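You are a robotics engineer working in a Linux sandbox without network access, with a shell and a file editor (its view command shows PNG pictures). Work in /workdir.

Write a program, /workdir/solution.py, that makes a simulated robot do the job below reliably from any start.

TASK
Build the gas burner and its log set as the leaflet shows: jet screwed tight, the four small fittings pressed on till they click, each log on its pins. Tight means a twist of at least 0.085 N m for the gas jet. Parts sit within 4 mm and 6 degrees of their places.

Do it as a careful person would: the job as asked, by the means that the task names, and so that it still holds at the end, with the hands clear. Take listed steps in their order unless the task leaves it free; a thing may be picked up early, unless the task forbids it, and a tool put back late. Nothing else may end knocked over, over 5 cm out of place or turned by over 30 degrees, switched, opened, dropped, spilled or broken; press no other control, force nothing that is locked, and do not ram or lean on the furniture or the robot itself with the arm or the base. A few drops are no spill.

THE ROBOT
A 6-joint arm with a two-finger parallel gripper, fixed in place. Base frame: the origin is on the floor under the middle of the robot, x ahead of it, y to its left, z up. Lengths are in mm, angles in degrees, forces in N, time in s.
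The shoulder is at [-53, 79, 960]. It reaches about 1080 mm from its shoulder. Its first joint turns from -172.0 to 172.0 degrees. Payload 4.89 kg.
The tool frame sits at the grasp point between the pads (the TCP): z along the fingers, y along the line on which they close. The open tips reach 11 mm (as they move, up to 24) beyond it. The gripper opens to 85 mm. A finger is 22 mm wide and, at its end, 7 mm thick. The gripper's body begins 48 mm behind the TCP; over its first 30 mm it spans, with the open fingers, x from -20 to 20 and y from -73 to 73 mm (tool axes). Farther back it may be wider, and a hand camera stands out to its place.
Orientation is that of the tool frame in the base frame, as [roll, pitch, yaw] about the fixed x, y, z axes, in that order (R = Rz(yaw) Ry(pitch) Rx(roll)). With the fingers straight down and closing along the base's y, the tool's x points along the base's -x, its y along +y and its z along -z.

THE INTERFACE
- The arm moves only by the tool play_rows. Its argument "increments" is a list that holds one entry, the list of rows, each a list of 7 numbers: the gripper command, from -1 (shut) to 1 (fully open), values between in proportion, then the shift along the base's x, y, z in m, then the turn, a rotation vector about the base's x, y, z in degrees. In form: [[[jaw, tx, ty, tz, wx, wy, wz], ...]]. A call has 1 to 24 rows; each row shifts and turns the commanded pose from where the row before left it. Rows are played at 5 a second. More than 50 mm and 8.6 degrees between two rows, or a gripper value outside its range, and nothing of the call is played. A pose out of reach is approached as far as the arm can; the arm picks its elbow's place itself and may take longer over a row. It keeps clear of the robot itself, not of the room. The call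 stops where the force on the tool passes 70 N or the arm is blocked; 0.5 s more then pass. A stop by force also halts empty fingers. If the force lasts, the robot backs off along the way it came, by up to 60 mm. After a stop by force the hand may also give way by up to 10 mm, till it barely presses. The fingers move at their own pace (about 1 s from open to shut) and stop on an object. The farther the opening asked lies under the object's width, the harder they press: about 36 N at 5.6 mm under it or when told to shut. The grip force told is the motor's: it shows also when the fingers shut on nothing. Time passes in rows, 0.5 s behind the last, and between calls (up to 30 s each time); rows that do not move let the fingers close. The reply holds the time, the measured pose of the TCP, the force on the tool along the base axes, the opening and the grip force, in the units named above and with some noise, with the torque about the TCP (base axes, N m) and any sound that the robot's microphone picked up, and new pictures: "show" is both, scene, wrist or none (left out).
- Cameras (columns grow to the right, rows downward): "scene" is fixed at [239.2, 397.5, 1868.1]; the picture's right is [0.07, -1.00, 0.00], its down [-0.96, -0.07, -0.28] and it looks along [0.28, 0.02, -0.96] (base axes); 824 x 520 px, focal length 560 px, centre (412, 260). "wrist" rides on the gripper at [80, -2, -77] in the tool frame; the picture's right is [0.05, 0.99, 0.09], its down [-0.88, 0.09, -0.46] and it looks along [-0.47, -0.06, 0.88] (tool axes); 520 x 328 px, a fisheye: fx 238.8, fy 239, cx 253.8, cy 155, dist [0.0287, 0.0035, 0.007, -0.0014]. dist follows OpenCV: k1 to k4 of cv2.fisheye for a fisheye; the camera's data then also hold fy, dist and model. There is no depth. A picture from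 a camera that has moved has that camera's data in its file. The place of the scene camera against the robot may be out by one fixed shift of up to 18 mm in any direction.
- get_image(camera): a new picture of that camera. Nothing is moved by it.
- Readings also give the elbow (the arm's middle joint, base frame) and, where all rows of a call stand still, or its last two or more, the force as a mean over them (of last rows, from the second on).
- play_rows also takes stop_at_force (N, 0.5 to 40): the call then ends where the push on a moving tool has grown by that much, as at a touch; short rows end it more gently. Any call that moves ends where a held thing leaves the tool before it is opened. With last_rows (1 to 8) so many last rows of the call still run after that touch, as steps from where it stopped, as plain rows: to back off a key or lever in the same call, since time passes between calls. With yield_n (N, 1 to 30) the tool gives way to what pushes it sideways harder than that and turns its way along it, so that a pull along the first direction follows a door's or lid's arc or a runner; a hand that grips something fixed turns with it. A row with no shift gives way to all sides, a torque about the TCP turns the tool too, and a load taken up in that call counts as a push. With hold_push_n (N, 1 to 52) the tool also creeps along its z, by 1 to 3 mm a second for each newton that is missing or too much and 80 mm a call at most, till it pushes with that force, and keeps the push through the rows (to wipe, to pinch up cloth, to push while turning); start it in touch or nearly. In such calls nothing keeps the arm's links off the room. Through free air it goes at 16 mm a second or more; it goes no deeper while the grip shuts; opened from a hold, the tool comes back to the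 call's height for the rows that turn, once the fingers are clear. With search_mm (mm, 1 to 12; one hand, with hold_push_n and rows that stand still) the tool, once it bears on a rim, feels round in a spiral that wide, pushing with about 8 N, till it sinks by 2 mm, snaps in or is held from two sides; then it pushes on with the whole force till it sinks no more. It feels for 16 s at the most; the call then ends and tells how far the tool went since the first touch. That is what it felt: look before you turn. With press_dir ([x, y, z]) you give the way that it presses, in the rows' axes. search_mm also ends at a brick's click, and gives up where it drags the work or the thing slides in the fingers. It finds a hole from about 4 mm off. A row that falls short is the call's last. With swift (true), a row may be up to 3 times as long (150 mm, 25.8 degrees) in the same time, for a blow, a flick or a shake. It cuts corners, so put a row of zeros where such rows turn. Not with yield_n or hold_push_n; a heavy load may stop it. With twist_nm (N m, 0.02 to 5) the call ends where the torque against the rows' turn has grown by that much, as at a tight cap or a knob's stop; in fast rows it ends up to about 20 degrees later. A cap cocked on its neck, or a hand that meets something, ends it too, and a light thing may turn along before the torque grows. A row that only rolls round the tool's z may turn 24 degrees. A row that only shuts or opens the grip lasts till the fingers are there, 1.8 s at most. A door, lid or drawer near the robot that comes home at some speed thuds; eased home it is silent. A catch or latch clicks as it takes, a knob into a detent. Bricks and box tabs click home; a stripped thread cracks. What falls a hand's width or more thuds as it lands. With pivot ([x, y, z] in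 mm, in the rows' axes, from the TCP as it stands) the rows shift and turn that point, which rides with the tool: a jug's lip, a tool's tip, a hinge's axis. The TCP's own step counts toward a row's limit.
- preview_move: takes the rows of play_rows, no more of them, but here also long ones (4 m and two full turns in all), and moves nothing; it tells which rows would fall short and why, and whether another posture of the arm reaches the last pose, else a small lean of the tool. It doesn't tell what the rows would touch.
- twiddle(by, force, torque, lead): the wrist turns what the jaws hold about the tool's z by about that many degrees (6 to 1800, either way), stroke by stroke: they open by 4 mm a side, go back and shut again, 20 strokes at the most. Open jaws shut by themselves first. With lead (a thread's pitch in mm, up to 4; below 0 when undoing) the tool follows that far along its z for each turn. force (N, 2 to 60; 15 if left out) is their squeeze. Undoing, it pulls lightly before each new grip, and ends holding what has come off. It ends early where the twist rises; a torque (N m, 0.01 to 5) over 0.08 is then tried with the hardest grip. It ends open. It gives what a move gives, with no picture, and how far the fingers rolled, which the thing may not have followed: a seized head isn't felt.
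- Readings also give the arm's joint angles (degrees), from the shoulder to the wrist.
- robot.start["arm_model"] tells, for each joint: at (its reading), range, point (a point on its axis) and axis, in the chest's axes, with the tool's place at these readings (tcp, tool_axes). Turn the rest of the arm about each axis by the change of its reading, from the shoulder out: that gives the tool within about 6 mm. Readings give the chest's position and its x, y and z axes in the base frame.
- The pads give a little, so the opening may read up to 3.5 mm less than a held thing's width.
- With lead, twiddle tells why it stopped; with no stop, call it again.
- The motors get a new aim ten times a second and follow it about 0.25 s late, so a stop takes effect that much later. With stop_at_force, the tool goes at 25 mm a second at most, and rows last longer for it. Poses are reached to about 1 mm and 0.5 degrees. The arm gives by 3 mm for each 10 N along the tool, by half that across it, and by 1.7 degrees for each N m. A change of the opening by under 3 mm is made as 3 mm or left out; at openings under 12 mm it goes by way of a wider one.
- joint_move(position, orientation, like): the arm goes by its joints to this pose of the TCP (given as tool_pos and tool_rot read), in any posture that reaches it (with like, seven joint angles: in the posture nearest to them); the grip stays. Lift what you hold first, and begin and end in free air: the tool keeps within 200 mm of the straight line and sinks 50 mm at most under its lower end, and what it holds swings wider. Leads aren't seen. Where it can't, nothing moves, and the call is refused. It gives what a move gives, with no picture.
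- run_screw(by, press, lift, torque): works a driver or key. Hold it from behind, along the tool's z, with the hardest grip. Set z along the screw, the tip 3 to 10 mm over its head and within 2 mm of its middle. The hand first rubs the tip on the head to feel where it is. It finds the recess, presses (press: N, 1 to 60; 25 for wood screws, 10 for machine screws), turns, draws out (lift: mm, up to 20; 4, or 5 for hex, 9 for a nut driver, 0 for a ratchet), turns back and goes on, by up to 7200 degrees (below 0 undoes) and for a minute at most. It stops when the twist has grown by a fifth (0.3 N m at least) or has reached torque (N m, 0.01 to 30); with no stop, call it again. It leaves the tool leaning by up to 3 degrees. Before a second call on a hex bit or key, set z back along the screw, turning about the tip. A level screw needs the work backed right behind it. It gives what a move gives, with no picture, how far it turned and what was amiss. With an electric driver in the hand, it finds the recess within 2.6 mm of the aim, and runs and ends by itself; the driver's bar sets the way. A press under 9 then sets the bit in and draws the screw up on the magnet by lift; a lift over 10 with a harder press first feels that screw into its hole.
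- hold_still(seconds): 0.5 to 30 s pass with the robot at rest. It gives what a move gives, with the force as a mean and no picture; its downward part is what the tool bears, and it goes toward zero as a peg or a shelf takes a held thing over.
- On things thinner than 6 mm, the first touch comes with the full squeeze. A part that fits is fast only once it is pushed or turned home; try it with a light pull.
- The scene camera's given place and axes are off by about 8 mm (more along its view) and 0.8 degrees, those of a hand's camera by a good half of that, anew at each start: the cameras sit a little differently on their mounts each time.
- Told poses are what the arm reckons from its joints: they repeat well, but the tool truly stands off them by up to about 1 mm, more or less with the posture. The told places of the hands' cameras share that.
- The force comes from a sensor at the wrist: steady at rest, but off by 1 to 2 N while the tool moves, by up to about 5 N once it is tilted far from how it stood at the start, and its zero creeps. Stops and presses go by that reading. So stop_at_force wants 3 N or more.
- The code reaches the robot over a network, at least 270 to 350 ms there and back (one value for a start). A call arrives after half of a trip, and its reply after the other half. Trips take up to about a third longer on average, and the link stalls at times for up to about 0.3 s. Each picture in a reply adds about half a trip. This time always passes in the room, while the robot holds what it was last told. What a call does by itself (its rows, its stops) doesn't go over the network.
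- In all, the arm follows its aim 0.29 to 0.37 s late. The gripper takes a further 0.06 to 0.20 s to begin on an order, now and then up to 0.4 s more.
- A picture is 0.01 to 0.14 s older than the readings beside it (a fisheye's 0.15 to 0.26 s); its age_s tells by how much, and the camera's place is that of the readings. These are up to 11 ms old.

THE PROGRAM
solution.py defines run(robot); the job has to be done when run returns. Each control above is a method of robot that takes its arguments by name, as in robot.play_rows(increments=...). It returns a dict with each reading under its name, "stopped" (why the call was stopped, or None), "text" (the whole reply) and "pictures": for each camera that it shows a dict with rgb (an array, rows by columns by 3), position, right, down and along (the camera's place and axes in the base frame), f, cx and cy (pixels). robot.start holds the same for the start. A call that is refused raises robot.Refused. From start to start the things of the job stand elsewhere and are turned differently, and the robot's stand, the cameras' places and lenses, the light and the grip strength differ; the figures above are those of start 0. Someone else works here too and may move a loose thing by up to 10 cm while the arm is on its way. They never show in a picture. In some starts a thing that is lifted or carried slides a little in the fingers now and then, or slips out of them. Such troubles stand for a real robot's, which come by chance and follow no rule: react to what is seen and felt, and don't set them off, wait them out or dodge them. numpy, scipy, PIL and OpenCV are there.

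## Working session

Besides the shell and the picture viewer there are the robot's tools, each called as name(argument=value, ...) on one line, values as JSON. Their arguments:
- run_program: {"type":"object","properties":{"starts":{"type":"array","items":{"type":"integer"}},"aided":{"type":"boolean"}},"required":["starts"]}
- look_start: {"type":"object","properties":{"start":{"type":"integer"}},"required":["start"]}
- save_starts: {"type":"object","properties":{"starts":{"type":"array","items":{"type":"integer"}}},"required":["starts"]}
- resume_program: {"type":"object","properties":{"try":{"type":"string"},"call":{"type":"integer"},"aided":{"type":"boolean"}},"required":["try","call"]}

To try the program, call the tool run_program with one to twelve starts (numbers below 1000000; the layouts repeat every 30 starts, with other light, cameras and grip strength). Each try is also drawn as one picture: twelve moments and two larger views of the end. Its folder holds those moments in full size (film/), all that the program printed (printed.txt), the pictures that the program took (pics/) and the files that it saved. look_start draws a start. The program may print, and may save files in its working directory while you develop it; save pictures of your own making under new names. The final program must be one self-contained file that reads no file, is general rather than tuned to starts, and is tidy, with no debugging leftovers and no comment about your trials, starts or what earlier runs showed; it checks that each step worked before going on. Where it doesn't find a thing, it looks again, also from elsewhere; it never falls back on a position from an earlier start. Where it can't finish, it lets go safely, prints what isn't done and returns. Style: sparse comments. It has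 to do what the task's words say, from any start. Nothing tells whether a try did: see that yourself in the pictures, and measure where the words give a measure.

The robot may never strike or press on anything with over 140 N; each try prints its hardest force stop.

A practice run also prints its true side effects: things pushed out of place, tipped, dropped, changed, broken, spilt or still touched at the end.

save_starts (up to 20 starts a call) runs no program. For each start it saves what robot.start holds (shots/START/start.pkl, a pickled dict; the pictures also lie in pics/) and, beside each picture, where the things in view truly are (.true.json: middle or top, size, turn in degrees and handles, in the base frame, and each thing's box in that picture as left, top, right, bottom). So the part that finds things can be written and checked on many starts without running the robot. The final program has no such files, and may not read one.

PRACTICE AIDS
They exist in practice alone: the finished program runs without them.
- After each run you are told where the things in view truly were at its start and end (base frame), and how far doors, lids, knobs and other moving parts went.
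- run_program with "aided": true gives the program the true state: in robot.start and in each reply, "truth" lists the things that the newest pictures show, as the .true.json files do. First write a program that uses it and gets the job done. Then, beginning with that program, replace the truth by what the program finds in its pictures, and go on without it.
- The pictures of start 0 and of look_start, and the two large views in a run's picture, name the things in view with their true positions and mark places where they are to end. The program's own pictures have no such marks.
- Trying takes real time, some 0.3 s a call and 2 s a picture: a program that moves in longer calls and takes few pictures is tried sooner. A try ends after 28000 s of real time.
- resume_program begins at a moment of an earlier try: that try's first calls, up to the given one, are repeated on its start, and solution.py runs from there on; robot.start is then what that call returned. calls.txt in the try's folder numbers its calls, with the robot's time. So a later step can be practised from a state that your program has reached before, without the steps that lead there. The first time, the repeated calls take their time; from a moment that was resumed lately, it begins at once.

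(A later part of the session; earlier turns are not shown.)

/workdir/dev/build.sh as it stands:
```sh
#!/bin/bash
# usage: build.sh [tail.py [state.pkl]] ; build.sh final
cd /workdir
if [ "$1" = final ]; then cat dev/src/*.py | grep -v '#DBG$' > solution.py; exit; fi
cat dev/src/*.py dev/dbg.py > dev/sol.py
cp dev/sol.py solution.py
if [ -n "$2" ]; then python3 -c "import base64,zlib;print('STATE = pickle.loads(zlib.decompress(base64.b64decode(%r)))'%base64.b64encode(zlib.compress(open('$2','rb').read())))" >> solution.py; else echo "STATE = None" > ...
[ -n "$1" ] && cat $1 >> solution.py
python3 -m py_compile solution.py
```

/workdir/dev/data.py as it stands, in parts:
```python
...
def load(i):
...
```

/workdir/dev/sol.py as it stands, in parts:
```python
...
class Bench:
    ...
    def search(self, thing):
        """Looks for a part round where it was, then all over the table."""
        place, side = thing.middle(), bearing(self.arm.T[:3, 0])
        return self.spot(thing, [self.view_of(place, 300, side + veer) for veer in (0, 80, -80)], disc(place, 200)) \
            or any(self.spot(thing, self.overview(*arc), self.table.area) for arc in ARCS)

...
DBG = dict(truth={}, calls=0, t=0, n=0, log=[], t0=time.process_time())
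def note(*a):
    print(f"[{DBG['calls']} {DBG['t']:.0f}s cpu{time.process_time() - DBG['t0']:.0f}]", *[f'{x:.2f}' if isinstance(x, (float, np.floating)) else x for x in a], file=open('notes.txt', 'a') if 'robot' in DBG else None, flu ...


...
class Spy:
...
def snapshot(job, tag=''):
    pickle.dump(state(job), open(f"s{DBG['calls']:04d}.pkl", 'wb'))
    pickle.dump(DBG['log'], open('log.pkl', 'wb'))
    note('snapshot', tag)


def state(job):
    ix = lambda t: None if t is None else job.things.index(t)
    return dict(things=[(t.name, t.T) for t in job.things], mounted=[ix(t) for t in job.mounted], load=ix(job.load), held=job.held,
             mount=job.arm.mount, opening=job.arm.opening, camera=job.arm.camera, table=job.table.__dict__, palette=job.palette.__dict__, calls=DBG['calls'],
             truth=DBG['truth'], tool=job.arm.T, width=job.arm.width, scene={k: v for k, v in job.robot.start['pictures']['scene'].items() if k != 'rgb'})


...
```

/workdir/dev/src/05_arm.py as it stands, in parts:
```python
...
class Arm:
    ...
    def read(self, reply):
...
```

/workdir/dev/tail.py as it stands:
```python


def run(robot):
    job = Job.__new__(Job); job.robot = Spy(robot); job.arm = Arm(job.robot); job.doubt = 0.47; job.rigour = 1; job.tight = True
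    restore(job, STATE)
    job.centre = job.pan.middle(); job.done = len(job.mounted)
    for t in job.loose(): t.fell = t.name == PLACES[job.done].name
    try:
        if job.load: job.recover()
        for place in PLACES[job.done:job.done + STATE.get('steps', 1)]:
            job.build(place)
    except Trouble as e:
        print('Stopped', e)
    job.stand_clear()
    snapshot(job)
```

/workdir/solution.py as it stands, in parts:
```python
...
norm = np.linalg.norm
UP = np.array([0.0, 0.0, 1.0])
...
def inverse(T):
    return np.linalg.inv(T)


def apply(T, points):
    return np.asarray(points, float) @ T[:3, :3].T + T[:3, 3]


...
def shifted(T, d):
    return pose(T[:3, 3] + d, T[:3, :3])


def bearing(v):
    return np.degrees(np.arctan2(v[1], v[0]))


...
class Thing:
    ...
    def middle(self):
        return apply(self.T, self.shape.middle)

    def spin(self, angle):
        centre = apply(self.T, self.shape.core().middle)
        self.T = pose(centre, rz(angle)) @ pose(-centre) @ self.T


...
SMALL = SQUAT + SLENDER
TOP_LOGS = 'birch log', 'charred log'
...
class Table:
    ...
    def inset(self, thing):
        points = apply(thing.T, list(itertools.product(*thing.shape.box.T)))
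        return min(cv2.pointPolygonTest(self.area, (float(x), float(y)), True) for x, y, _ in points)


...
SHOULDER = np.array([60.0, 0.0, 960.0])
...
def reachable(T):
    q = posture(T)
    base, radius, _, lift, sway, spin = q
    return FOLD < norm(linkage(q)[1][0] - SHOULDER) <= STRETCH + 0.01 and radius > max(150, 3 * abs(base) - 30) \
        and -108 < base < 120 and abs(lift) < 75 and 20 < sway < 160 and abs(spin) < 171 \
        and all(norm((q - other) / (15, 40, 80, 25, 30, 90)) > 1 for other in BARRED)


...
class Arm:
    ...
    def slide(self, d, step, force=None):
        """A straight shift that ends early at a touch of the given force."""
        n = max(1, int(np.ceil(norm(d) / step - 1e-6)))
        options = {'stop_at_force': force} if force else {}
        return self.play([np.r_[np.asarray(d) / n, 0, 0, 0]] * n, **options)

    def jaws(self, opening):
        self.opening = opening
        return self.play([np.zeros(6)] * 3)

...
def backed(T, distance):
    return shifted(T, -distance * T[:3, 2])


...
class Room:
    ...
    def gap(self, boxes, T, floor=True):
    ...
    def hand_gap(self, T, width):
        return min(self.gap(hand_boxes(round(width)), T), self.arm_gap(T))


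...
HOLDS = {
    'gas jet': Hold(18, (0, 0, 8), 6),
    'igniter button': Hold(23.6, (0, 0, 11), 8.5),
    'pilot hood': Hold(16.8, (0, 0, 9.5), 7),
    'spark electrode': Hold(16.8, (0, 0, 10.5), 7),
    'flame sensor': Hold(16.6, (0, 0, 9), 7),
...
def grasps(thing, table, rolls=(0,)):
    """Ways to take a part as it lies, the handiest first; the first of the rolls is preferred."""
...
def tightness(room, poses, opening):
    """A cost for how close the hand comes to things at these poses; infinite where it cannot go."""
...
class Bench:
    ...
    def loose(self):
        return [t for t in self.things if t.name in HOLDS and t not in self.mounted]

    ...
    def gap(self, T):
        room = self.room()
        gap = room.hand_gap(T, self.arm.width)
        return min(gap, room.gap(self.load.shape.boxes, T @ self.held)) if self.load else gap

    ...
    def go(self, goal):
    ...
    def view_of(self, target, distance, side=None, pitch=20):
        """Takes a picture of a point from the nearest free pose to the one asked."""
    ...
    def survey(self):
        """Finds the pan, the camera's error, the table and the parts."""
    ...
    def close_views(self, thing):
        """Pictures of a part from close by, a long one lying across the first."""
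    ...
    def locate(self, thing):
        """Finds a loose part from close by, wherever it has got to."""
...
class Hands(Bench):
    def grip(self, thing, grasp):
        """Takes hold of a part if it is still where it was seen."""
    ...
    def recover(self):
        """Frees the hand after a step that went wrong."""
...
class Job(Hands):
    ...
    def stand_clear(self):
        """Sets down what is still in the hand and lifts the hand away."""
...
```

```bash
cd /workdir && cat dev/slips.py; cat dev/offl.py; cat dev/sum.sh; cat dev/ed.py; for r in $(ls runs | cut -c1-3 | sort -u | tail -45); do n=$(ls -d runs/${r}_* | wc -l); s=$(cat runs/${r}_*/printed.txt | grep -c slipped); f=$(cat runs/${r}_*/printed.txt | grep -c Stopped); d=$(cat runs/${r}_*/notes.txt 2>/dev/null | grep -c DROPPED); echo "$r n=$n slips=$s stopped=$f drops=$d"; done; df -h . | tail -1
```

```text
import glob,pickle,re,sys,numpy as np
n=0
for d in sorted(glob.glob('runs/0[2-9]*_start*')):
    try: log=pickle.load(open(d+'/log.pkl','rb')); notes=open(d+'/notes.txt').read()
    except Exception: continue
    n+=1
    g=None
    for i,(c,name,k,r) in enumerate(log):
        if name=='play_rows' and k['increments'][0][0][0]==-1 and i and log[i-1][3].get('width',0)>r['width']+3 and r['width']>10: g=r
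        if 'left the tool' in str(r.get('stopped')):
            m=re.search(r'\[%d .*TROUBLE (\w+ \w+)'%c,notes)
            print(d[5:],c,m and m.group(1),r['stopped'][:18],'dp',(np.array(r['tool_pos'])-g['tool_pos']).round(),'dt',round(r['time_s']-g['time_s'],1),r.get('heard'))
print(n)
import sys; sys.path.insert(0,'dev')
from sol import *
import json,glob
class Fake:
    Refused=Exception
    def __init__(s,st):
        T=st['tool']; cam=T@st['camera']
        s.start=dict(tool_pos=T[:3,3],tool_rot=Rotation.from_matrix(T[:3,:3]).as_euler('xyz',degrees=True),ft_force=[0,0,0],ft_torque=[0,0,0],width=st['width'],stopped=None,
          pictures=dict(wrist=dict(rgb=np.zeros((8,8,3),np.uint8),position=cam[:3,3],right=cam[:3,0],down=cam[:3,1],along=cam[:3,2],f=239,cx=0,cy=0),scene=dict(st['scene'],rgb=np.zeros((8,8,3),np.uint8))))
def job_from(path,cls=None):
    st=pickle.load(open(path,'rb')); j=(cls or globals().get('Job',Hands))(Fake(st)); restore(j,st); return j
def named(j,n,k=0): return [t for t in j.things if t.name==n][k]
#!/bin/bash
# short summary of runs: sum.sh 029
cd /workdir
for d in $(ls -dv runs/$1_start*); do echo -n "== ${d#runs/}"; python3 - $d <<'P'
import sys,re
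o=''; ease=0
for l in open(sys.argv[1]+'/notes.txt'):
    m=re.match(r'\[(\d+) \S+ \S+\] +(.*)',l)
    if not m: continue
    c,t=m.groups(); w=t.split()
    if 'TOUCH' in t: pass
    if t.startswith('try'): ease+=1
    if t.startswith('check'):
        a=re.findall(r'\] (\d\.\d\d) ',t)[0]; o+=f" {w[1][:2]}"+(a[1:] if float(a)<(0.55 if w[1] in('grate','ash') else 0.72) else '')+(f"x{ease}" if ease>1 else ''); ease=0
    elif t.startswith('JUDGE'): o+=' '+t
    elif t.startswith('TROUBLE'): o+=f"\n   [{c} {t[8:110].replace('the part slipped out of the fingers','SLIP')}]"
    elif t.startswith('fetch'): o+=' f'
    elif t.startswith('rake '): o+=f' RAKE@{c}'
    elif t.startswith('spot'):
        a=float(re.findall(r' (\d(?:\.\d\d)?) ',t)[0])
        if a<0.55: o+=f' (spot@{c} {a})'
    elif t.startswith('last look'):
        if float(w[2])<0.55: o+=f' (last@{c} {w[2]})'
    elif t.startswith('measure'):
        a=float(re.findall(r'\] (\d\.\d\d) ',t)[0])
        if a<0.52 or int(w[1])>10: o+=f' (meas@{c} {a})'
    elif t.startswith('register'):
        if float(w[-1])<0.65: o+=f' (reg@{c} {w[-1]})'
    elif t.startswith('short'): o+=f' (short@{c})'
    elif t.startswith('>') and 'TOUCH' not in t and 'left the tool' not in t and 'twiddle' not in t and "'snap'" not in t: o+=f' <{c} {t[12:70]}>'
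print(o)
P
done
def sub(f,a,b):
    import glob
    f=glob.glob(f'/workdir/dev/src/{f}*')[0] if not f.startswith('dev') else f
    s=open(f).read(); assert s.count(a)==1,(f,a,s.count(a)); open(f,'w').write(s.replace(a,b))
def method(f,name,new):
    """replace a def (method or function) by new text"""
    import glob,re
    f=glob.glob(f'/workdir/dev/src/{f}*')[0]
    L=open(f).read().split('\n')
    ix=[i for i,l in enumerate(L) if re.match(r'\s*def %s\('%name,l)]; assert len(ix)==1,(name,ix)
    i=ix[0]; ind=len(L[i])-len(L[i].lstrip()); j=i+1
    while j<len(L) and (not L[j].strip() or len(L[j])-len(L[j].lstrip())>ind): j+=1
    while not L[j-1].strip(): j-=1
    open(f,'w').write('\n'.join(L[:i]+(new.strip('\n').split('\n') if new.strip() else [])+L[j+(0 if new.strip() else 1):]))
024 n=1 slips=0 stopped=0 drops=0
025 n=1 slips=0 stopped=0 drops=0
026 n=1 slips=0 stopped=0 drops=0
027 n=3 slips=0 stopped=0 drops=0
028 n=3 slips=2 stopped=0 drops=0
029 n=4 slips=0 stopped=0 drops=0
030 n=3 slips=0 stopped=0 drops=0
031 n=8 slips=4 stopped=0 drops=0
032 n=2 slips=0 stopped=0 drops=0
033 n=10 slips=2 stopped=0 drops=0
034 n=1 slips=0 stopped=0 drops=0
035 n=10 slips=3 stopped=0 drops=0
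036 n=12 slips=6 stopped=1 drops=0
037 n=1 slips=1 stopped=0 drops=0
038 n=12 slips=3 stopped=1 drops=0
039 n=1 slips=0 stopped=0 drops=0
040 n=1 slips=0 stopped=0 drops=0
041 n=1 slips=1 stopped=0 drops=0
042 n=4 slips=0 stopped=0 drops=0
043 n=3 slips=0 stopped=0 drops=0
044 n=1 slips=0 stopped=0 drops=0
045 n=1 slips=0 stopped=0 drops=0
046 n=1 slips=0 stopped=1 drops=0
047 n=1 slips=0 stopped=0 drops=0
048 n=12 slips=5 stopped=0 drops=0
049 n=12 slips=7 stopped=0 drops=0
050 n=2 slips=2 stopped=0 drops=0
051 n=1 slips=0 stopped=0 drops=0
052 n=1 slips=0 stopped=0 drops=0
053 n=12 slips=4 stopped=1 drops=0
054 n=2 slips=0 stopped=0 drops=0
055 n=12 slips=1 stopped=12 drops=10
056 n=1 slips=0 stopped=0 drops=0
063 n=12 slips=4 stopped=2 drops=0
064 n=6 slips=0 stopped=0 drops=0
065 n=12 slips=10 stopped=0 drops=0
066 n=8 slips=0 stopped=7 drops=25
067 n=1 slips=0 stopped=0 drops=0
068 n=1 slips=0 stopped=0 drops=0
069 n=1 slips=0 stopped=0 drops=0
070 n=12 slips=5 stopped=0 drops=0
071 n=12 slips=1 stopped=0 drops=0
072 n=12 slips=2 stopped=0 drops=0
073 n=1 slips=0 stopped=0 drops=0
074 n=12 slips=5 stopped=1 drops=0
/dev/vda        252G   16G   66G  19% /
```

```bash
cd /workdir && grep -h slipped runs/0[3-7]*/printed.txt | cut -d: -f1 | sort | uniq -c | sort -rn; grep Stopped runs/0[4-7]*/printed.txt | cut -c1-140
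```

```text
     17 grate bar
     10 flame sensor
     10 charred log
      7 pilot hood
      7 birch log
      4 gas jet
      4 burner bar
      4 ash log
      2 oak log
      1 igniter button
runs/046_start105/printed.txt:Stopped the burner bar could not be mounted
runs/053_start209/printed.txt:Stopped: the grate bar could not be mounted. Not done: grate bar, ash log, oak log, birch log, birch log, char
runs/055_start212/printed.txt:Stopped: the ash log could not be mounted
runs/055_start214/printed.txt:Stopped: 'enough'
runs/055_start215/printed.txt:Stopped: the gas jet could not be mounted
runs/055_start216/printed.txt:Stopped: 'enough'
runs/055_start217/printed.txt:Stopped: 'enough'
runs/055_start218/printed.txt:Stopped: 'enough'
runs/055_start219/printed.txt:Stopped: 'enough'
runs/055_start220/printed.txt:Stopped: 'enough'
runs/055_start221/printed.txt:Stopped: 'enough'
runs/055_start222/printed.txt:Stopped: 'enough'
runs/055_start223/printed.txt:Stopped: 'enough'
runs/055_start224/printed.txt:Stopped: 'enough'
runs/063_start330/printed.txt:Stopped: the gas jet could not be mounted. Not done: gas jet, burner bar, pilot hood, spark electrode, flame s
runs/063_start345/printed.txt:Stopped: the ash log could not be mounted. Not done: ash log, oak log, birch log, birch log, charred log
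runs/066_start428/printed.txt:Stopped: the igniter button could not be mounted
runs/066_start429/printed.txt:Stopped: the igniter button could not be mounted
runs/066_start430/printed.txt:Stopped: the igniter button could not be mounted
runs/066_start432/printed.txt:Stopped: the burner bar could not be mounted
runs/066_start433/printed.txt:Stopped: the flame sensor could not be mounted
runs/066_start434/printed.txt:Stopped: the spark electrode could not be mounted
runs/066_start435/printed.txt:Stopped: the igniter button could not be mounted
runs/074_start515/printed.txt:Stopped: the grate bar could not be mounted. Not done: grate bar, ash log, oak log, birch log, birch log, char
```

```bash
cd /workdir && python3 dev/slips.py | cut -c1-130; dev/sum.sh 066 | cut -c1-220 | grep -v 'not to be seen' | head -70
```

```text
031_start7 99 pilot hood stopped in row 5:  dp [ 5.  3. 90.] dt 3.4 None
031_start7 325 ash log stopped in row 4:  dp [ 3. 20. 94.] dt 3.3 None
031_start7 363 oak log stopped in row 4:  dp [0. 0. 0.] dt 0.0 None
031_start9 508 charred log stopped in row 4:  dp [-0.  0. 26.] dt 2.0 None
033_start15 299 grate bar stopped in row 4:  dp [-0.  0. 25.] dt 1.8 None
033_start17 464 charred log stopped in row 5:  dp [ -0.   0. 155.] dt 3.4 None
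035_start50 104 burner bar stopped in row 5:  dp [-15.  13. 115.] dt 3.6 None
035_start50 419 grate bar stopped in row 4:  dp [ 0. -0. 25.] dt 1.7 None
035_start58 453 birch log stopped in row 4:  dp [-0.  0. 25.] dt 2.1 None
036_start61 60 gas jet stopped in row 11: dp [190. -29.  90.] dt 4.9 None
036_start62 299 grate bar stopped in row 4:  dp [20.  7. 90.] dt 3.4 None
036_start62 337 grate bar stopped in row 4:  dp [24.  5. 90.] dt 3.4 None
036_start63 287 grate bar stopped in row 4:  dp [-0.  0. 25.] dt 1.9 None
036_start66 393 oak log stopped in row 4:  dp [0. 0. 0.] dt 0.0 None
036_start88 140 pilot hood stopped in row 5:  dp [ 14. -10.  90.] dt 3.5 None
037_start62 358 grate bar stopped in row 1:  dp [88. 50. 44.] dt 8.5 None
038_start102 97 burner bar stopped in row 4:  dp [-0. -0. 25.] dt 1.7 None
038_start104 338 ash log stopped in row 5:  dp [  2.  -2. 121.] dt 3.6 None
038_start105 381 birch log stopped in row 4:  dp [ -0.   0. 151.] dt 3.6 None
039_start62 440 None stopped in row 4:  dp [0. 0. 0.] dt 0.0 None
040_start62 348 None stopped in row 5:  dp [-2.  4. 91.] dt 3.5 None
041_start104 360 ash log stopped in row 4:  dp [-1.  2. 29.] dt 2.5 None
042_start62 273 setup Trouble stopped in row 4:  dp [0. 0. 0.] dt 0.0 None
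048_start153 233 flame sensor stopped in row 5:  dp [-19.   1.  89.] dt 3.5 None
048_start156 382 grate bar stopped in row 10: dp [-98.  56.  90.] dt 4.5 None
048_start158 566 charred log stopped in row 1:  dp [0. 0. 5.] dt 0.9 None
048_start167 437 charred log stopped in row 5:  dp [ -0.   0. 155.] dt 3.5 None
048_start177 708 birch log stopped in row 1:  dp [-0. -0. 34.] dt 2.7 None
049_start177 78 burner bar stopped in row 5:  dp [ -1. -25.  85.] dt 3.5 None
049_start177 469 birch log stopped in row 3:  dp [-2. -1. 90.] dt 3.2 None
049_start180 197 flame sensor stopped in row 14: dp [-33.  62.  85.] dt 5.5 None
049_start180 212 flame sensor stopped in row 4:  dp [-0. -0. 24.] dt 1.6 None
049_start180 296 grate bar stopped in row 4:  dp [-2. 16. 90.] dt 3.5 None
049_start189 210 flame sensor stopped in row 4:  dp [-0.  0. 25.] dt 1.8 None
049_start189 415 birch log stopped in row 5:  dp [29.  3. 95.] dt 3.6 None
050_start177 132 None stopped in row 2:  dp [-0. -0. 17.] dt 2.9 None
050_start189 315 grate bar stopped in row 5:  dp [15. -9. 90.] dt 3.6 None
055_start223 246 igniter button stopped in row 5:  dp [-9.  5. 90.] dt 3.8 None
063_start325 246 flame sensor stopped in row 4:  dp [-16.   2.  89.] dt 3.5 None
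063_start330 133 gas jet stopped in row 4:  dp [-1.  0. 23.] dt 1.5 None
063_start330 423 gas jet stopped in row 3:  dp [-0.  1. 77.] dt 3.2 None
063_start344 194 flame sensor stopped in row 4:  dp [-0. -0. 24.] dt 1.5 None
065_start345 444 charred log stopped in row 4:  dp [ 0.  0. 25.] dt 2.0 None
065_start418 397 grate bar stopped in row 4:  dp [-0. -0. 25.] dt 1.6 None
065_start418 569 charred log stopped in row 1:  dp [-0.  0. 34.] dt 2.7 None
065_start420 39 gas jet stopped in row 6:  dp [ 7. 25. 90.] dt 3.9 None
065_start420 232 flame sensor stopped in row 4:  dp [ 0.  0. 24.] dt 1.6 None
065_start421 359 grate bar stopped in row 4:  dp [-1. 21. 90.] dt 3.6 None
065_start424 77 burner bar stopped in row 4:  dp [-0. -0. 24.] dt 1.8 None
065_start424 163 pilot hood stopped in row 20: dp [-215.  229.   87.] dt 6.7 None
065_start427 116 pilot hood stopped in row 5:  dp [ 5.  4. 90.] dt 3.7 thud
065_start427 396 birch log stopped in row 4:  dp [-0.  0. 24.] dt 2.1 None
066_start429 201 pilot hood stopped in row 4:  dp [-3. -7. 90.] dt 3.4 None
066_start429 234 pilot hood stopped in row 5:  dp [28. 12. 90.] dt 3.8 None
066_start431 119 burner bar stopped in row 4:  dp [ 0.  0. 24.] dt 1.8 None
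066_start431 593 oak log stopped in row 7:  dp [ 25. -39. 156.] dt 4.2 thud
070_start436 219 flame sensor stopped in row 3:  dp [ 0.  0. 90.] dt 3.2 None
070_start437 240 flame sensor stopped in row 4:  dp [-0. -0. 25.] dt 1.8 None
070_start438 449 charred log stopped in row 4:  dp [  1.   0. 151.] dt 3.8 None
070_start439 311 grate bar stopped in row 4:  dp [ 0.  0. 25.] dt 1.7 None
070_start446 131 pilot hood stopped in row 7:  dp [-4. 13. 89.] dt 4.1 None
071_start457 332 grate bar stopped in row 5:  dp [ -1.   0. 155.] dt 3.5 None
072_start465 180 None stopped in row 1:  dp [-208.  144.   46.] dt 42.7 None
072_start471 385 ash log stopped in row 4:  dp [ 0.  0. 30.] dt 2.2 None
072_start471 537 charred log stopped in row 4:  dp [ 1.  0. 25.] dt 1.7 None
193
== 066_start428
   [43 gas jet DROPPED [113.   5. 117.]] ga f
   [140 burner bar DROPPED [225.  64. 122.]] (spot@149 0.21) f bu f pi sp f fl
   [382 igniter button DROPPED [ 94. -37. 117.]] (spot@386 0.35) (spot@393 0.25) (spot@408 0.33) (spot@422 0.31) (spot@436 0.32)
   [630 in the way birch log] f (spot@650 0.0) (spot@657 0.29) (spot@659 0.28)
   [659 in the way charred log] f (spot@680 0.0) (spot@687 0.31) (spot@689 0.32) f (last@692 0.42) (spot@698 0.3) (spot@705 0.32) (spot@707 0.29)
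   [707 in the way birch log] f (spot@730 0.0) (spot@737 0.0) (spot@752 0.33) (spot@755 0.33)
   [755 in the way birch log] f (spot@776 0.0) (spot@783 0.31) (spot@785 0.33)
   [785 in the way birch log] f (spot@805 0.0) (spot@812 0.3) (spot@814 0.27) (spot@821 0.22) (spot@836 0.31) (spot@839 0.29) (last@843 0.37) (spot@850 0.25) (spot@857 0.34) (spot@859 0.29) (last@863 0.00)
   [863 igniter button the igniter button could not be taken]
   [865 [('igniter button', np.float64(104.2), 0, 0), ('grate bar', np.float64(358.3), 6.0, 0), ('grate bar', ]
== 066_start429 <45  {'heard': 'thud'} [-0.1, 0.5, -0.3] 31.80>
   [48 gas jet DROPPED [183. -98. 117.]] ga
   [117 burner bar DROPPED [-131.   23.  123.]] f bu
   [187 in the way grate bar] f
   [201 pilot hood SLIP] f
   [234 pilot hood SLIP] pi
   [299 spark electrode DROPPED [270.  80. 119.]] sp f <387  {'heard': 'thud'} [-0.4, 0.6, 1.7] 30.40>
   [390 flame sensor DROPPED [358.   3. 146.]] (spot@394 0.03) f fl
   [477 igniter button DROPPED [136. -14. 117.]]
   [481 igniter button the igniter button cannot be reached]
   [485 igniter button the igniter button cannot be reached]
   [489 igniter button the igniter button cannot be reached]
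   [493 igniter button the igniter button cannot be reached]
   [497 igniter button the igniter button cannot be reached]
   [499 [('igniter button', np.float64(86.0), 0, 90), ('grate bar', np.float64(269.6), 83.0, 0), ('grate bar',]
== 066_start430 f
   [64 gas jet DROPPED [ 83.  60. 116.]] (spot@68 0.25) (spot@75 0.4) (spot@90 0.49) (spot@92 0.41) (spot@100 0.4) (spot@114 0.46) (spot@128 0.45) (spot@142 0.37)
   [172 in the way burner bar] f (spot@199 0.4) (spot@206 0.44) (spot@208 0.42) (spot@215 0.41) (spot@229 0.44) (spot@232 0.39) (spot@239 0.39) (spot@254 0.47) (spot@257 0.38) (spot@264 0.41) (spot@279 0.47) (spot@282 0.
   [304 mistaken gas jet pilot hood]
   [306 mistaken gas jet pilot hood] (spot@308 0.44) f (last@312 0.35) (spot@324 0.37) (spot@331 0.36) (spot@346 0.51) (spot@349 0.37) (spot@356 0.44) (spot@358 0.39) RAKE@358 (spot@366 0.42) (spot@373 0.38) (spot@375 0.
   [421 mistaken gas jet pilot hood]
   [423 mistaken gas jet pilot hood] (spot@425 0.44)
   [425 mistaken gas jet pilot hood]
   [427 mistaken gas jet pilot hood]
   [431 mistaken gas jet pilot hood] (spot@433 0.47)
   [433 mistaken gas jet pilot hood] (spot@435 0.52)
   [435 mistaken gas jet pilot hood] f (last@441 0.26) (meas@449 0.6)
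   [458 mistaken gas jet pilot hood] (spot@460 0.03) gax2 bu
   [561 pilot hood DROPPED [-330. -258.  117.]] pi <619  {'heard': 'thud'} [-1.0, 0.6, 0.4] 30.70>
   [622 spark electrode DROPPED [ 187. -135.  117.]] sp fl <723  {'heard': 'thud'} [0.8, -0.2, 0.6] 38.30> <724  {'heard': 'thud, thud'} [1.0, -0.3, -0.1] 38.30>
   [726 igniter button DROPPED [ 134. -134.  117.]] (spot@730 0.07) (spot@737 0.22) (spot@752 0.31) (spot@766 0.32) (spot@780 0.35)
   [1014 in the way birch log] f (spot@1036 0.0) (spot@1043 0.24) (spot@1058 0.33) (spot@1060 0.32)
   [1060 in the way birch log] f (spot@1079 0.0) (spot@1086 0.24) (spot@1101 0.25) (spot@1115 0.21) (spot@1129 0.24)
   [1131 [('igniter button', np.float64(862.2), 0, 90), ('grate bar', np.float64(410.6), 58.0, 98), ('grate bar]
== 066_start431
   [41 gas jet DROPPED [-36. 138. 116.]] (meas@60 0.51) ga f
   [119 burner bar SLIP] bu f pi sp f <271  {'heard': 'thud'} [0.6, -0.3, 0.4] 30.40>
   [274 flame sensor DROPPED [-38. 187. 119.]] (spot@278 0.13) f fl
   [360 igniter button DROPPED [ 58. 119. 117.]] (spot@364 0.0) f ig gr.43 gr.46 gr.52 (last@492 0.54) as <526  {'heard': 'thud'} [-0.1, 0.4, -0.9] 60.00>
   [529 oak log DROPPED [-282. -219.  182.]] (spot@538 0.0) f
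   [593 oak log SLIP] (spot@602 0.0) f (reg@658 0.57) oa <685  {'heard': 'thud'} [-0.6, -1.5, 0.5] 42.80>
   [688 birch log DROPPED [-85. 195. 183.]] (spot@698 0.0) f (last@717 0.27) (meas@723 0.26) RAKE@738 RAKE@750 f f (last@793 0.28) (meas@799 0.21)
   [812 birch log the birch log cannot be reached] f f f <894  {'out of reach, approached as far as the arm can': 'row 2> f (last@906 0.50) (meas@914 0.4) f (meas@936 0.27) f (meas@957 0.29) f bi <1024  {'heard': 'thud'}
   [1027 birch log DROPPED [150. 328. 151.]] bi ch JUDGE ok 2.23
== 066_start432 f ga
   [107 burner bar DROPPED [ 24.  31. 122.]] (spot@116 0.16) (spot@123 0.36) (spot@130 0.33) (spot@137 0.32) (spot@152 0.31) (spot@166 0.34) (spot@180 0.33)
   [314 burner bar the burner bar cannot be reached] (spot@324 0.33) (spot@331 0.54) (spot@350 0.54)
   [350 burner bar the burner bar cannot be reached] (spot@362 0.52)
   [362 burner bar the burner bar cannot be reached]
   [364 [('burner bar', np.float64(79.1), 19.0, 90), ('pilot hood', np.float64(302.8), 0, 89), ('spark electro]
== 066_start433 ga bu pi f sp
   [215 flame sensor DROPPED [  71. -145.  115.]]
   [221 flame sensor the flame sensor cannot be reached]
   [225 flame sensor the flame sensor cannot be reached]
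   [229 flame sensor the flame sensor cannot be reached]
   [233 flame sensor the flame sensor cannot be reached]
   [237 flame sensor the flame sensor cannot be reached]
   [239 [('flame sensor', np.float64(53.7), 0, 100), ('igniter button', np.float64(103.5), 0, 0), ('grate bar']
== 066_start434
```

```bash
cd /workdir && md5sum solution.py && python3 - <<'E'
import pickle,glob
f=sorted(glob.glob('runs/066_start430/s*.pkl'))[-1]
s=pickle.load(open(f,'rb'))
for n in ('grate bar','birch log','burner bar'): print(s['truth'][n])
E
cat dev/t_sv.py | head -60; grep -n "left the tool" runs/074_start515/calls.txt | cut -c1-200; head -5 runs/074_start515/calls.txt | cut -c1-200
```

```text
265a4b318199cf0a6543cd9050eac6de  solution.py
[{'name': 'grate bar', 'centre': [618.0, 264.0, 780.0], 'size': [32.0, 154.0, 78.0], 'yaw': 60.0, 'tilt': 0, 'foot_top_z': [741.0, 819.0]}, {'name': 'grate bar', 'centre': [647.0, 330.0, 753.0], 'size': [32.0, 154.0, 78.0], 'yaw': -111.0, 'tilt': 98, 'foot_top_z': [732.0, 774.0]}, {'name': 'grate bar', 'centre': [639.0, 317.0, 783.0], 'size': [32.0, 154.0, 78.0], 'yaw': 47.0, 'tilt': 73, 'foot_top_z': [741.0, 824.0]}]
[{'name': 'birch log', 'centre': [766.0, 266.0, 756.0], 'size': [149.0, 29.0, 24.0], 'yaw': -151.0, 'tilt': 90, 'foot_top_z': [741.0, 770.0]}, {'name': 'birch log', 'centre': [903.0, 524.0, 753.0], 'size': [149.0, 29.0, 24.0], 'yaw': -53.0, 'tilt': 0, 'foot_top_z': [741.0, 765.0]}, {'name': 'birch log', 'centre': [735.0, 325.0, 782.0], 'size': [149.0, 29.0, 24.0], 'yaw': -150.0, 'tilt': 37, 'foot_top_z': [761.0, 803.0]}]
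[{'name': 'burner bar', 'centre': [507.0, 631.0, 787.0], 'size': [268.0, 29.0, 22.0], 'yaw': -53.0, 'tilt': 0, 'foot_top_z': [776.0, 798.0]}]
from kv import *
quiet()
for d in sys.argv[1:]:
    d='runs/'+d.replace('/','_start')
    f=sorted(glob.glob(d+'/s0*.pkl'))[0]; DBG['calls']=0; j=job_from(f)
    log=pickle.load(open(d+'/log.pkl','rb'))
    calls=[c for c,n,k,r in log if n=='get_image'][:13]
    tr={}
    for c,n,k,r in log:
        if c<=calls[-1]:
            for t in r.get('truth',[]):
                if 'centre' in t: tr.setdefault(t['name'],[]).append(t['centre'])
    vs=views_at(d,calls,j)
    j.set_out(j.pan.T,j.arm.mount,vs); o=d[5:]
    for name in SEARCH_ORDER:
        t,w=find(name,vs,j.palette,j.table.height,j.table.area,j.things)
        e=min(norm(t.middle()-c) for c in tr[name]) if t and name in tr else -1
        o+=f" {name[:3]} {w:.2f}"+(f"(!{e:.0f})" if e>5 else '')
        if w>SURE: j.things.append(t)
    print(o,flush=True)
1 3.3 s play_rows
2 3.6 s get_image
3 6.5 s play_rows
4 6.8 s get_image
5 9.6 s play_rows
```

```bash
cd /workdir && python3 - <<'E'
# how did naturally slipped large parts land?
import glob,pickle,re,numpy as np
for d in sorted(glob.glob('runs/0[3-7]*_start*')):
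    try: notes=open(d+'/notes.txt').read().split('\n')
    except Exception: continue
    for i,l in enumerate(notes):
        m=re.search(r'TROUBLE (grate bar|\w+ log|burner bar) (the part slipped|DROPPED)',l)
        if m:
            nx=[x for x in notes[i+1:i+14] if '] spot' in x][:3]
            print(d[5:],m.group(1),m.group(2)[:4],' | '.join(re.sub(r'.*spot \w+ \w+ ','',x).replace('  ',' ') for x in nx)[:150])
E
```

```text
031_start7 ash log the  0.67 off [ 0.8 -0.1 -0. ] yaw -41.0 tilt 0 | 0.89 off [ 0.5 -0.3 -0. ] yaw -41.0 tilt 0
031_start7 oak log the  0.92 off [ 0.1 -0.5 -0. ] yaw 63.0 tilt 0
031_start9 charred log the  1.32 off [-1. -0.2 0.9] yaw 125.0 tilt 0
033_start15 grate bar the  0.94 off [-0.4 -0.7 -0.4] yaw -114.0 tilt 0
033_start17 charred log the  0.16 off [ 29.6 27.6 -24.5] yaw 134.0 tilt 0 | 1.28 off [ 34.5 32.3 -24.5] yaw 134.0 tilt 0 | 1.28 off [ 34.3 31.7 -24.5] yaw 134.0 tilt 0
035_start50 burner bar the  0.93 off [ 0.7 0.7 -0.1] yaw 39.0 tilt 1 | 1.11 off [1.4 1.2 0.1] yaw 39.0 tilt 1
035_start50 grate bar the  1.19 off [ 0. -0.1 0.8] yaw -16.0 tilt 0
035_start58 birch log the  0.86 off [0.5 0.4 0.1] yaw -105.0 tilt 0 | 1.09 off [0. 0.3 0.1] yaw -61.0 tilt 0
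036_start62 grate bar the  0.99 off [-0.1 -0.6 -0.3] yaw -100.0 tilt 0
036_start62 grate bar the  0.16 off [ 7.2 0.5 27.7] yaw 5.0 tilt 98 | 0.19 off [ 8.7 0.7 27.7] yaw 5.0 tilt 98 | 0.09 off [-40.8 -75.1 -0.3] yaw 48.0 tilt 0
036_start63 grate bar the  1.18 off [ 0.7 0. -0.3] yaw -81.0 tilt 0
036_start66 oak log the  1.09 off [-0.2 0.  0.6] yaw 59.0 tilt 0
037_start62 grate bar the  0.55 off [ 0.1 -0.7 -0.2] yaw 77.0 tilt 98 | 1.05 off [ 0.6 -0.1 -0.3] yaw -90.0 tilt 0
038_start102 burner bar the  0.88 off [ 1.5 0.8 -0.4] yaw 39.0 tilt 0
038_start104 ash log the  0 None | 0 None | 0 None
038_start105 birch log the  0.57 off [-0.9 0.5 -0.6] yaw -130.0 tilt 0
041_start104 ash log the  0.65 off [-0.  0.3 -0.1] yaw 58.0 tilt 90 | 0.78 off [ 0.3 0.6 -0.5] yaw -150.0 tilt 0
048_start156 grate bar the  1.00 off [-0.1 -0.1 0.1] yaw 8.0 tilt 0
048_start158 charred log the  1.34 off [0. 1. 0.6] yaw -39.0 tilt 0
048_start167 charred log the  0 None | 1.35 off [ 0.1 0.1 -0.2] yaw 136.0 tilt 0 | 1.35 off [ 0.2 -0.  0.5] yaw 136.0 tilt 0
048_start177 birch log the  1.04 off [-0.1 -0.4 -0.4] yaw 120.0 tilt 0
049_start177 burner bar the  0.75 off [-0. -1.2 -4.1] yaw 53.0 tilt 16 | 0.80 off [-0.3 -0.9 -1.1] yaw 53.0 tilt 16 | 1.06 off [-0.7 0.1 0.1] yaw 150.0 tilt 1
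049_start177 birch log the  0 None | 1.02 off [37.5 37.2 1.1] yaw 136.0 tilt 0 | 0.87 off [37.3 37. -0.7] yaw 136.0 tilt 0
049_start180 grate bar the  0.80 off [-0. -0.8 0.9] yaw 115.0 tilt 98 | 0.69 off [ 0.1 -1.1 1.2] yaw 115.0 tilt 98 | 0.83 off [-0.2 -1.3 0.5] yaw 146.0 tilt 0
049_start189 birch log the  0 None | 0.85 off [-0.2 -1. -1.1] yaw -30.0 tilt 129 | 0.89 off [-0.5 -0.4 0.8] yaw -30.0 tilt 129
050_start189 grate bar the  0.93 off [-0.1 0.1 0.5] yaw 133.0 tilt 0 | 1.05 off [-0.3 -0.2 0.6] yaw 133.0 tilt 0
065_start345 charred log the  1.19 off [-0.1 -0.1 -0.6] yaw 88.0 tilt 0
065_start418 grate bar the  1.19 off [-0.2 -0.4 0.7] yaw -36.0 tilt 0
065_start418 charred log the  1.29 off [ 0.5 -0.2 1. ] yaw 138.0 tilt 0
065_start421 grate bar the  0.51 off [-0.1 0.7 0.3] yaw -110.0 tilt 98 | 1.25 off [-0.1 0.8 -0.8] yaw -110.0 tilt 98 | 0.95 off [-0.1 0.7 0.4] yaw -110.0 tilt 98
065_start424 burner bar the  0.80 off [ 0. -1.  0.1] yaw 66.0 tilt 0 | 1.06 off [ 0.2 -0.5 -1.2] yaw 150.0 tilt 1
065_start427 birch log the  1.22 off [-0.8 0.8 0. ] yaw 50.0 tilt 0
066_start428 burner bar DROP 0.21 off [-139.1  10.5  4. ] yaw -35.0 tilt 1 | 0.85 off [ 0.7 -0.  0.2] yaw -35.0 tilt 1 | 0.81 off [ 0.5 -0.3 -0.7] yaw -35.0 tilt 1
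066_start429 burner bar DROP 0.82 off [-0.2 0.9 -0.6] yaw 147.0 tilt 11 | 0.88 off [-2.  1.7 -0. ] yaw 147.0 tilt 11 | 0.88 off [-0.2 0.9 -0.6] yaw 60.0 tilt 1
066_start431 burner bar the  1.04 off [-0.5 1.1 -0.1] yaw -60.0 tilt 1
066_start431 oak log DROP 0 None | 0.87 off [-0.2 1.6 -1.5] yaw 166.0 tilt 128 | 0.86 off [-0.5 0.8 -0.9] yaw 166.0 tilt 128
066_start431 oak log the  0 None | 1.05 off [-0.3 1.3 -1.1] yaw 150.0 tilt 128 | 0.94 off [ 0.7 0.2 -0.9] yaw 150.0 tilt 128
066_start431 birch log DROP 0 None | 0.98 off [ 0.  0.5 -0.6] yaw -67.0 tilt 90 | 1.20 off [ 0.3 0.1 -1.1] yaw -67.0 tilt 90
066_start431 birch log DROP 1.27 off [ 0.3 1.1 -0.6] yaw -75.0 tilt 0
066_start432 burner bar DROP 0.16 off [-50.3 -19.1 -16. ] yaw -23.0 tilt 90 | 0.36 off [ -86.5 -140.9 -13.6] yaw -23.0 tilt 90 | 0.33 off [-104.6 -134.5  2.9] yaw -23.0 tilt 90
070_start438 charred log the  0 None | 1.04 off [-0.7 1.6 -0.1] yaw 88.0 tilt 0 | 1.22 off [-0.6 1.1 0.3] yaw 88.0 tilt 0
070_start439 grate bar the  0.92 off [-0.3 -1.  0.4] yaw -136.0 tilt 0
071_start457 grate bar the  1.04 off [0.1 0.2 0.3] yaw -174.0 tilt 0
072_start471 ash log the  1.04 off [-0.8 0.4 -0.4] yaw -13.0 tilt 0 | 0.88 off [-0.6 0.4 -0.4] yaw -13.0 tilt 0 | 1.02 off [ 0.3 0.8 -0.4] yaw 90.0 tilt 0
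072_start471 charred log the  1.32 off [-0.7 0.9 0.1] yaw 105.0 tilt 0
```

```bash
cd /workdir && cp solution.py dev/final_074.py && cp -r dev/src dev/bak/17 && cat > dev/ex8.py <<'E'


def true_of(name, near):
    return min(DBG['truth'][name], key=lambda t: norm(near - t['centre']))


def heap_drop(job, thing, target, rng):
    """Lets a part go over the edge of another."""
    arm = job.arm
    job.locate(thing)
    room = job.room()
    options = [g for g in grasps(thing, job.table.height) if g.cost < 3]
    g = next((g for g in options if tightness(room, [backed(g.T, d) for d in (0, 20, 40)], g.opening) < 5), None)
    if not g: return False
    held = inverse(g.T) @ thing.T
    for _ in range(300):
        skin = apply(target.T, target.shape.skin())
        p = skin[rng.integers(len(skin))]
        if target is job.pan:
            q = apply(inverse(target.T), p)
            if abs(q[0]) < 140 and abs(q[1]) < 95: continue
        there = Thing(thing.name, thing.T)
        there.spin(rng.uniform(-90, 90))
        c = p + there.T[:3, 0] * rng.uniform(-0.8, 0.8) * thing.shape.radius + there.T[:3, 1] * rng.uniform(-1, 1) * (25 if thing.name == 'grate bar' else 8)
        T = shifted(there.T, (c - there.middle()) * (1, 1, 0) + UP * max(rng.uniform(40, 80), skin[:, 2].max() - job.table.height + 8))
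        tool = T @ inverse(held)
        r = job.room(thing)
        if reachable(tool) and r.gap(thing.shape.boxes, T) > 6 and r.hand_gap(tool, 60) > 10 and job.table.inset(Thing(thing.name, T)) > 40: break
    else: return False
    if not job.grip(thing, g): return False
    try:
        job.go(tool)
        arm.holding = 0
        arm.jaws(arm.width + 14)
        arm.slide(25 * UP, 10); arm.jaws(0)
    except Trouble as e:
        note('natural', e)
    return True


def run(robot):
    job = Job(Spy(robot))
    rng = np.random.default_rng(int(robot.start['pictures']['scene']['rgb'].sum()))
    job.survey()
    snapshot(job)
    used = []
    pack = lambda v: dict(rgb=v.rgb, told=v.told, f=v.f, c=v.c, k=v.k, tool=v.tool)
    big = lambda: [t for t in job.loose() if t.name not in SMALL and t not in used]
    for names in (['grate bar'], ['grate bar'], TOP_LOGS, ['oak log', 'ash log', 'burner bar'], list(HOLDS), list(HOLDS)):
        try:
            pool = [t for t in big() if t.name in names]
            if not pool: continue
            thing = pool[rng.integers(len(pool))]
            pool = [t for t in big() + [job.pan] if t is not thing and t not in used and norm((t.middle() - SHOULDER)[:2]) < 800]
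            if not pool: continue
            target = pool[rng.integers(len(pool))]
            if not heap_drop(job, thing, target, rng): continue
            used += [thing, target]
            job.recover()
            snapshot(job); st = state(job)
            A = job.close_views(thing)
            place, side = thing.middle(), bearing(job.arm.T[:3, 0])
            B = [job.view_of(place, 300, side + veer) for veer in (0, 80, -80)]
            seen = [t for c, n, k, r in DBG['log'] if c > st['calls'] and n == 'get_image' for t in r.get('truth', []) if 'centre' in t]
            seen = list({(t['name'], tuple(t['centre'])): t for t in seen}.values())
            twin = [t for t in job.things if t.name == thing.name and t is not thing]
            own = [t for t in seen if t['name'] == thing.name]
            tr = max(own, key=lambda t: min(norm(twin[0].middle() - t['centre']), 8) - 0.01 * norm(place - t['centre']) if twin else 0)
            thing.spin(tr['yaw'] + 90 * (thing.name == 'grate bar') - bearing(thing.T[:3, 0]))
            thing.T = shifted(thing.T, tr['centre'] - thing.middle())
            C = job.close_views(thing)
            note('HEAP', thing.name, 'on', target.name, 'tilt', tr['tilt'], 'z', np.array(tr['foot_top_z']) - job.table.height, 'away', norm((place - tr['centre'])[:2]))
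            pickle.dump(dict(st, k=job.things.index(thing), target=job.things.index(target), true=tr, seen=seen, views=[pack(v) for v in A + B + C]), open(f"h{st['calls']:04d}.pkl", 'wb'))
            used += [t for t in big() if job.room(*[o for o in job.things if o is not t]).gap(thing.shape.boxes, thing.T, False) < 25]
        except (Trouble, ValueError) as e:
            note('TROUBLE', e)
            job.recover()
    job.stand_clear()
    snapshot(job)
E
dev/build.sh dev/ex8.py
```

```text
(no output)
```

run_program(starts=[472,473,474,475,476,477,478,479,480,481,482,485], aided=true)

```text
start 472: the simulator could not run this start; take another

start 473: the simulator could not run this start; take another

start 474: the simulator could not run this start; take another

start 475: the simulator could not run this start; take another

start 476: the simulator could not run this start; take another

start 477: the simulator could not run this start; take another

start 478: the simulator could not run this start; take another

start 479: the simulator could not run this start; take another

start 480: the simulator could not run this start; take another

start 481: the simulator could not run this start; take another

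start 482: the simulator could not run this start; take another

start 485: the simulator could not run this start; take another
```

```bash
cd /workdir; ls -la runs | tail -5; ls runs/075* 2>/dev/null | head; python3 -c "import solution; print('imports ok')"; free -m; df -h . | tail -1
```

```text
drwxr-xr-x   4 agent agent  4096 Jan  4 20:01 074_start517
drwxr-xr-x   4 agent agent  4096 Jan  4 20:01 074_start518
drwxr-xr-x   4 agent agent  4096 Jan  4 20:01 074_start519
drwxr-xr-x   4 agent agent  4096 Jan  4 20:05 074_start520
drwxr-xr-x   4 agent agent  4096 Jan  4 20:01 074_start521
imports ok
               total        used        free      shared  buff/cache   available
Mem:            3984         455        3350          13         474        3529
Swap:              0           0           0
/dev/vda        252G   16G   66G  19% /
```

run_program(starts=[486], aided=true)

```text
start 486: the program ran to its end; ended at 418 s after 151 calls; force stops 0; side effects: none; picture: runs/076_start486/film.png
truly, at the start (base frame, mm): burner bar middle [338.0, 650.0, 748.0], turned 48.0 degrees; grate bar middle [895.0, 381.0, 772.0], turned 71.0 degrees; grate bar middle [724.0, 294.0, 772.0], turned -118.0 degrees; oak log middle [334.0, 791.0, 757.0], turned 59.0 degrees; ash log middle [181.0, 862.0, 757.0], turned -104.0 degrees; birch log middle [923.0, 233.0, 745.0], turned 168.0 degrees; charred log middle [709.0, 199.0, 745.0], turned -13.0 degrees; birch log middle [743.0, 503.0, 745.0], turned -127.0 degrees; gas jet middle [594.0, 671.0, 742.0], turned -38.0 degrees; pilot hood middle [609.0, 315.0, 742.0], turned 151.0 degrees; spark electrode middle [579.0, 269.0, 741.0], turned 74.0 degrees; flame sensor middle [491.0, 290.0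, 740.0], turned -85.0 degrees; igniter button middle [818.0, 160.0, 743.0], turned 97.0 degrees; wooden rest middle [346.0, 670.0, 737.0], turned -41.0 degrees; burner pan middle [510.0, 532.0, 758.0], turned -39.0 degrees
truly, at the end (base frame, mm): burner bar middle [338.0, 650.0, 748.0], turned 48.0 degrees; grate bar middle [453.0, 731.0, 754.0], turned -112.0 degrees; grate bar middle [686.0, 539.0, 756.0], turned 55.0 degrees; oak log middle [730.0, 163.0, 757.0], turned -11.0 degrees; ash log middle [181.0, 862.0, 757.0], turned -104.0 degrees; birch log middle [923.0, 233.0, 745.0], turned 168.0 degrees; charred log middle [712.0, 208.0, 745.0], turned -11.0 degrees; birch log middle [749.0, 499.0, 745.0], turned -124.0 degrees; gas jet middle [594.0, 671.0, 742.0], turned -38.0 degrees; pilot hood middle [609.0, 315.0, 742.0], turned 151.0 degrees; spark electrode middle [579.0, 269.0, 741.0], turned 74.0 degrees; flame sensor middle [491.0, 290.0, 740.0], turned -85.0 degrees; igniter button middle [822.0, 182.0, 743.0], turned 93.0 degrees
```

```bash
cd /workdir; grep -E 'HEAP|TROUBLE|natural' runs/076_start486/notes.txt; tail -3 solution.py
```

```text
[70 208s cpu25] HEAP grate bar on burner pan tilt 98 z [-9.77 56.23] away 64.69
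[108 306s cpu26] HEAP grate bar on burner bar tilt 98 z [-9.77 51.23] away 84.16
[150 414s cpu27] HEAP oak log on charred log tilt 0 z [ 0.23 49.23] away 17.39
            job.recover()
    job.stand_clear()
    snapshot(job)
```

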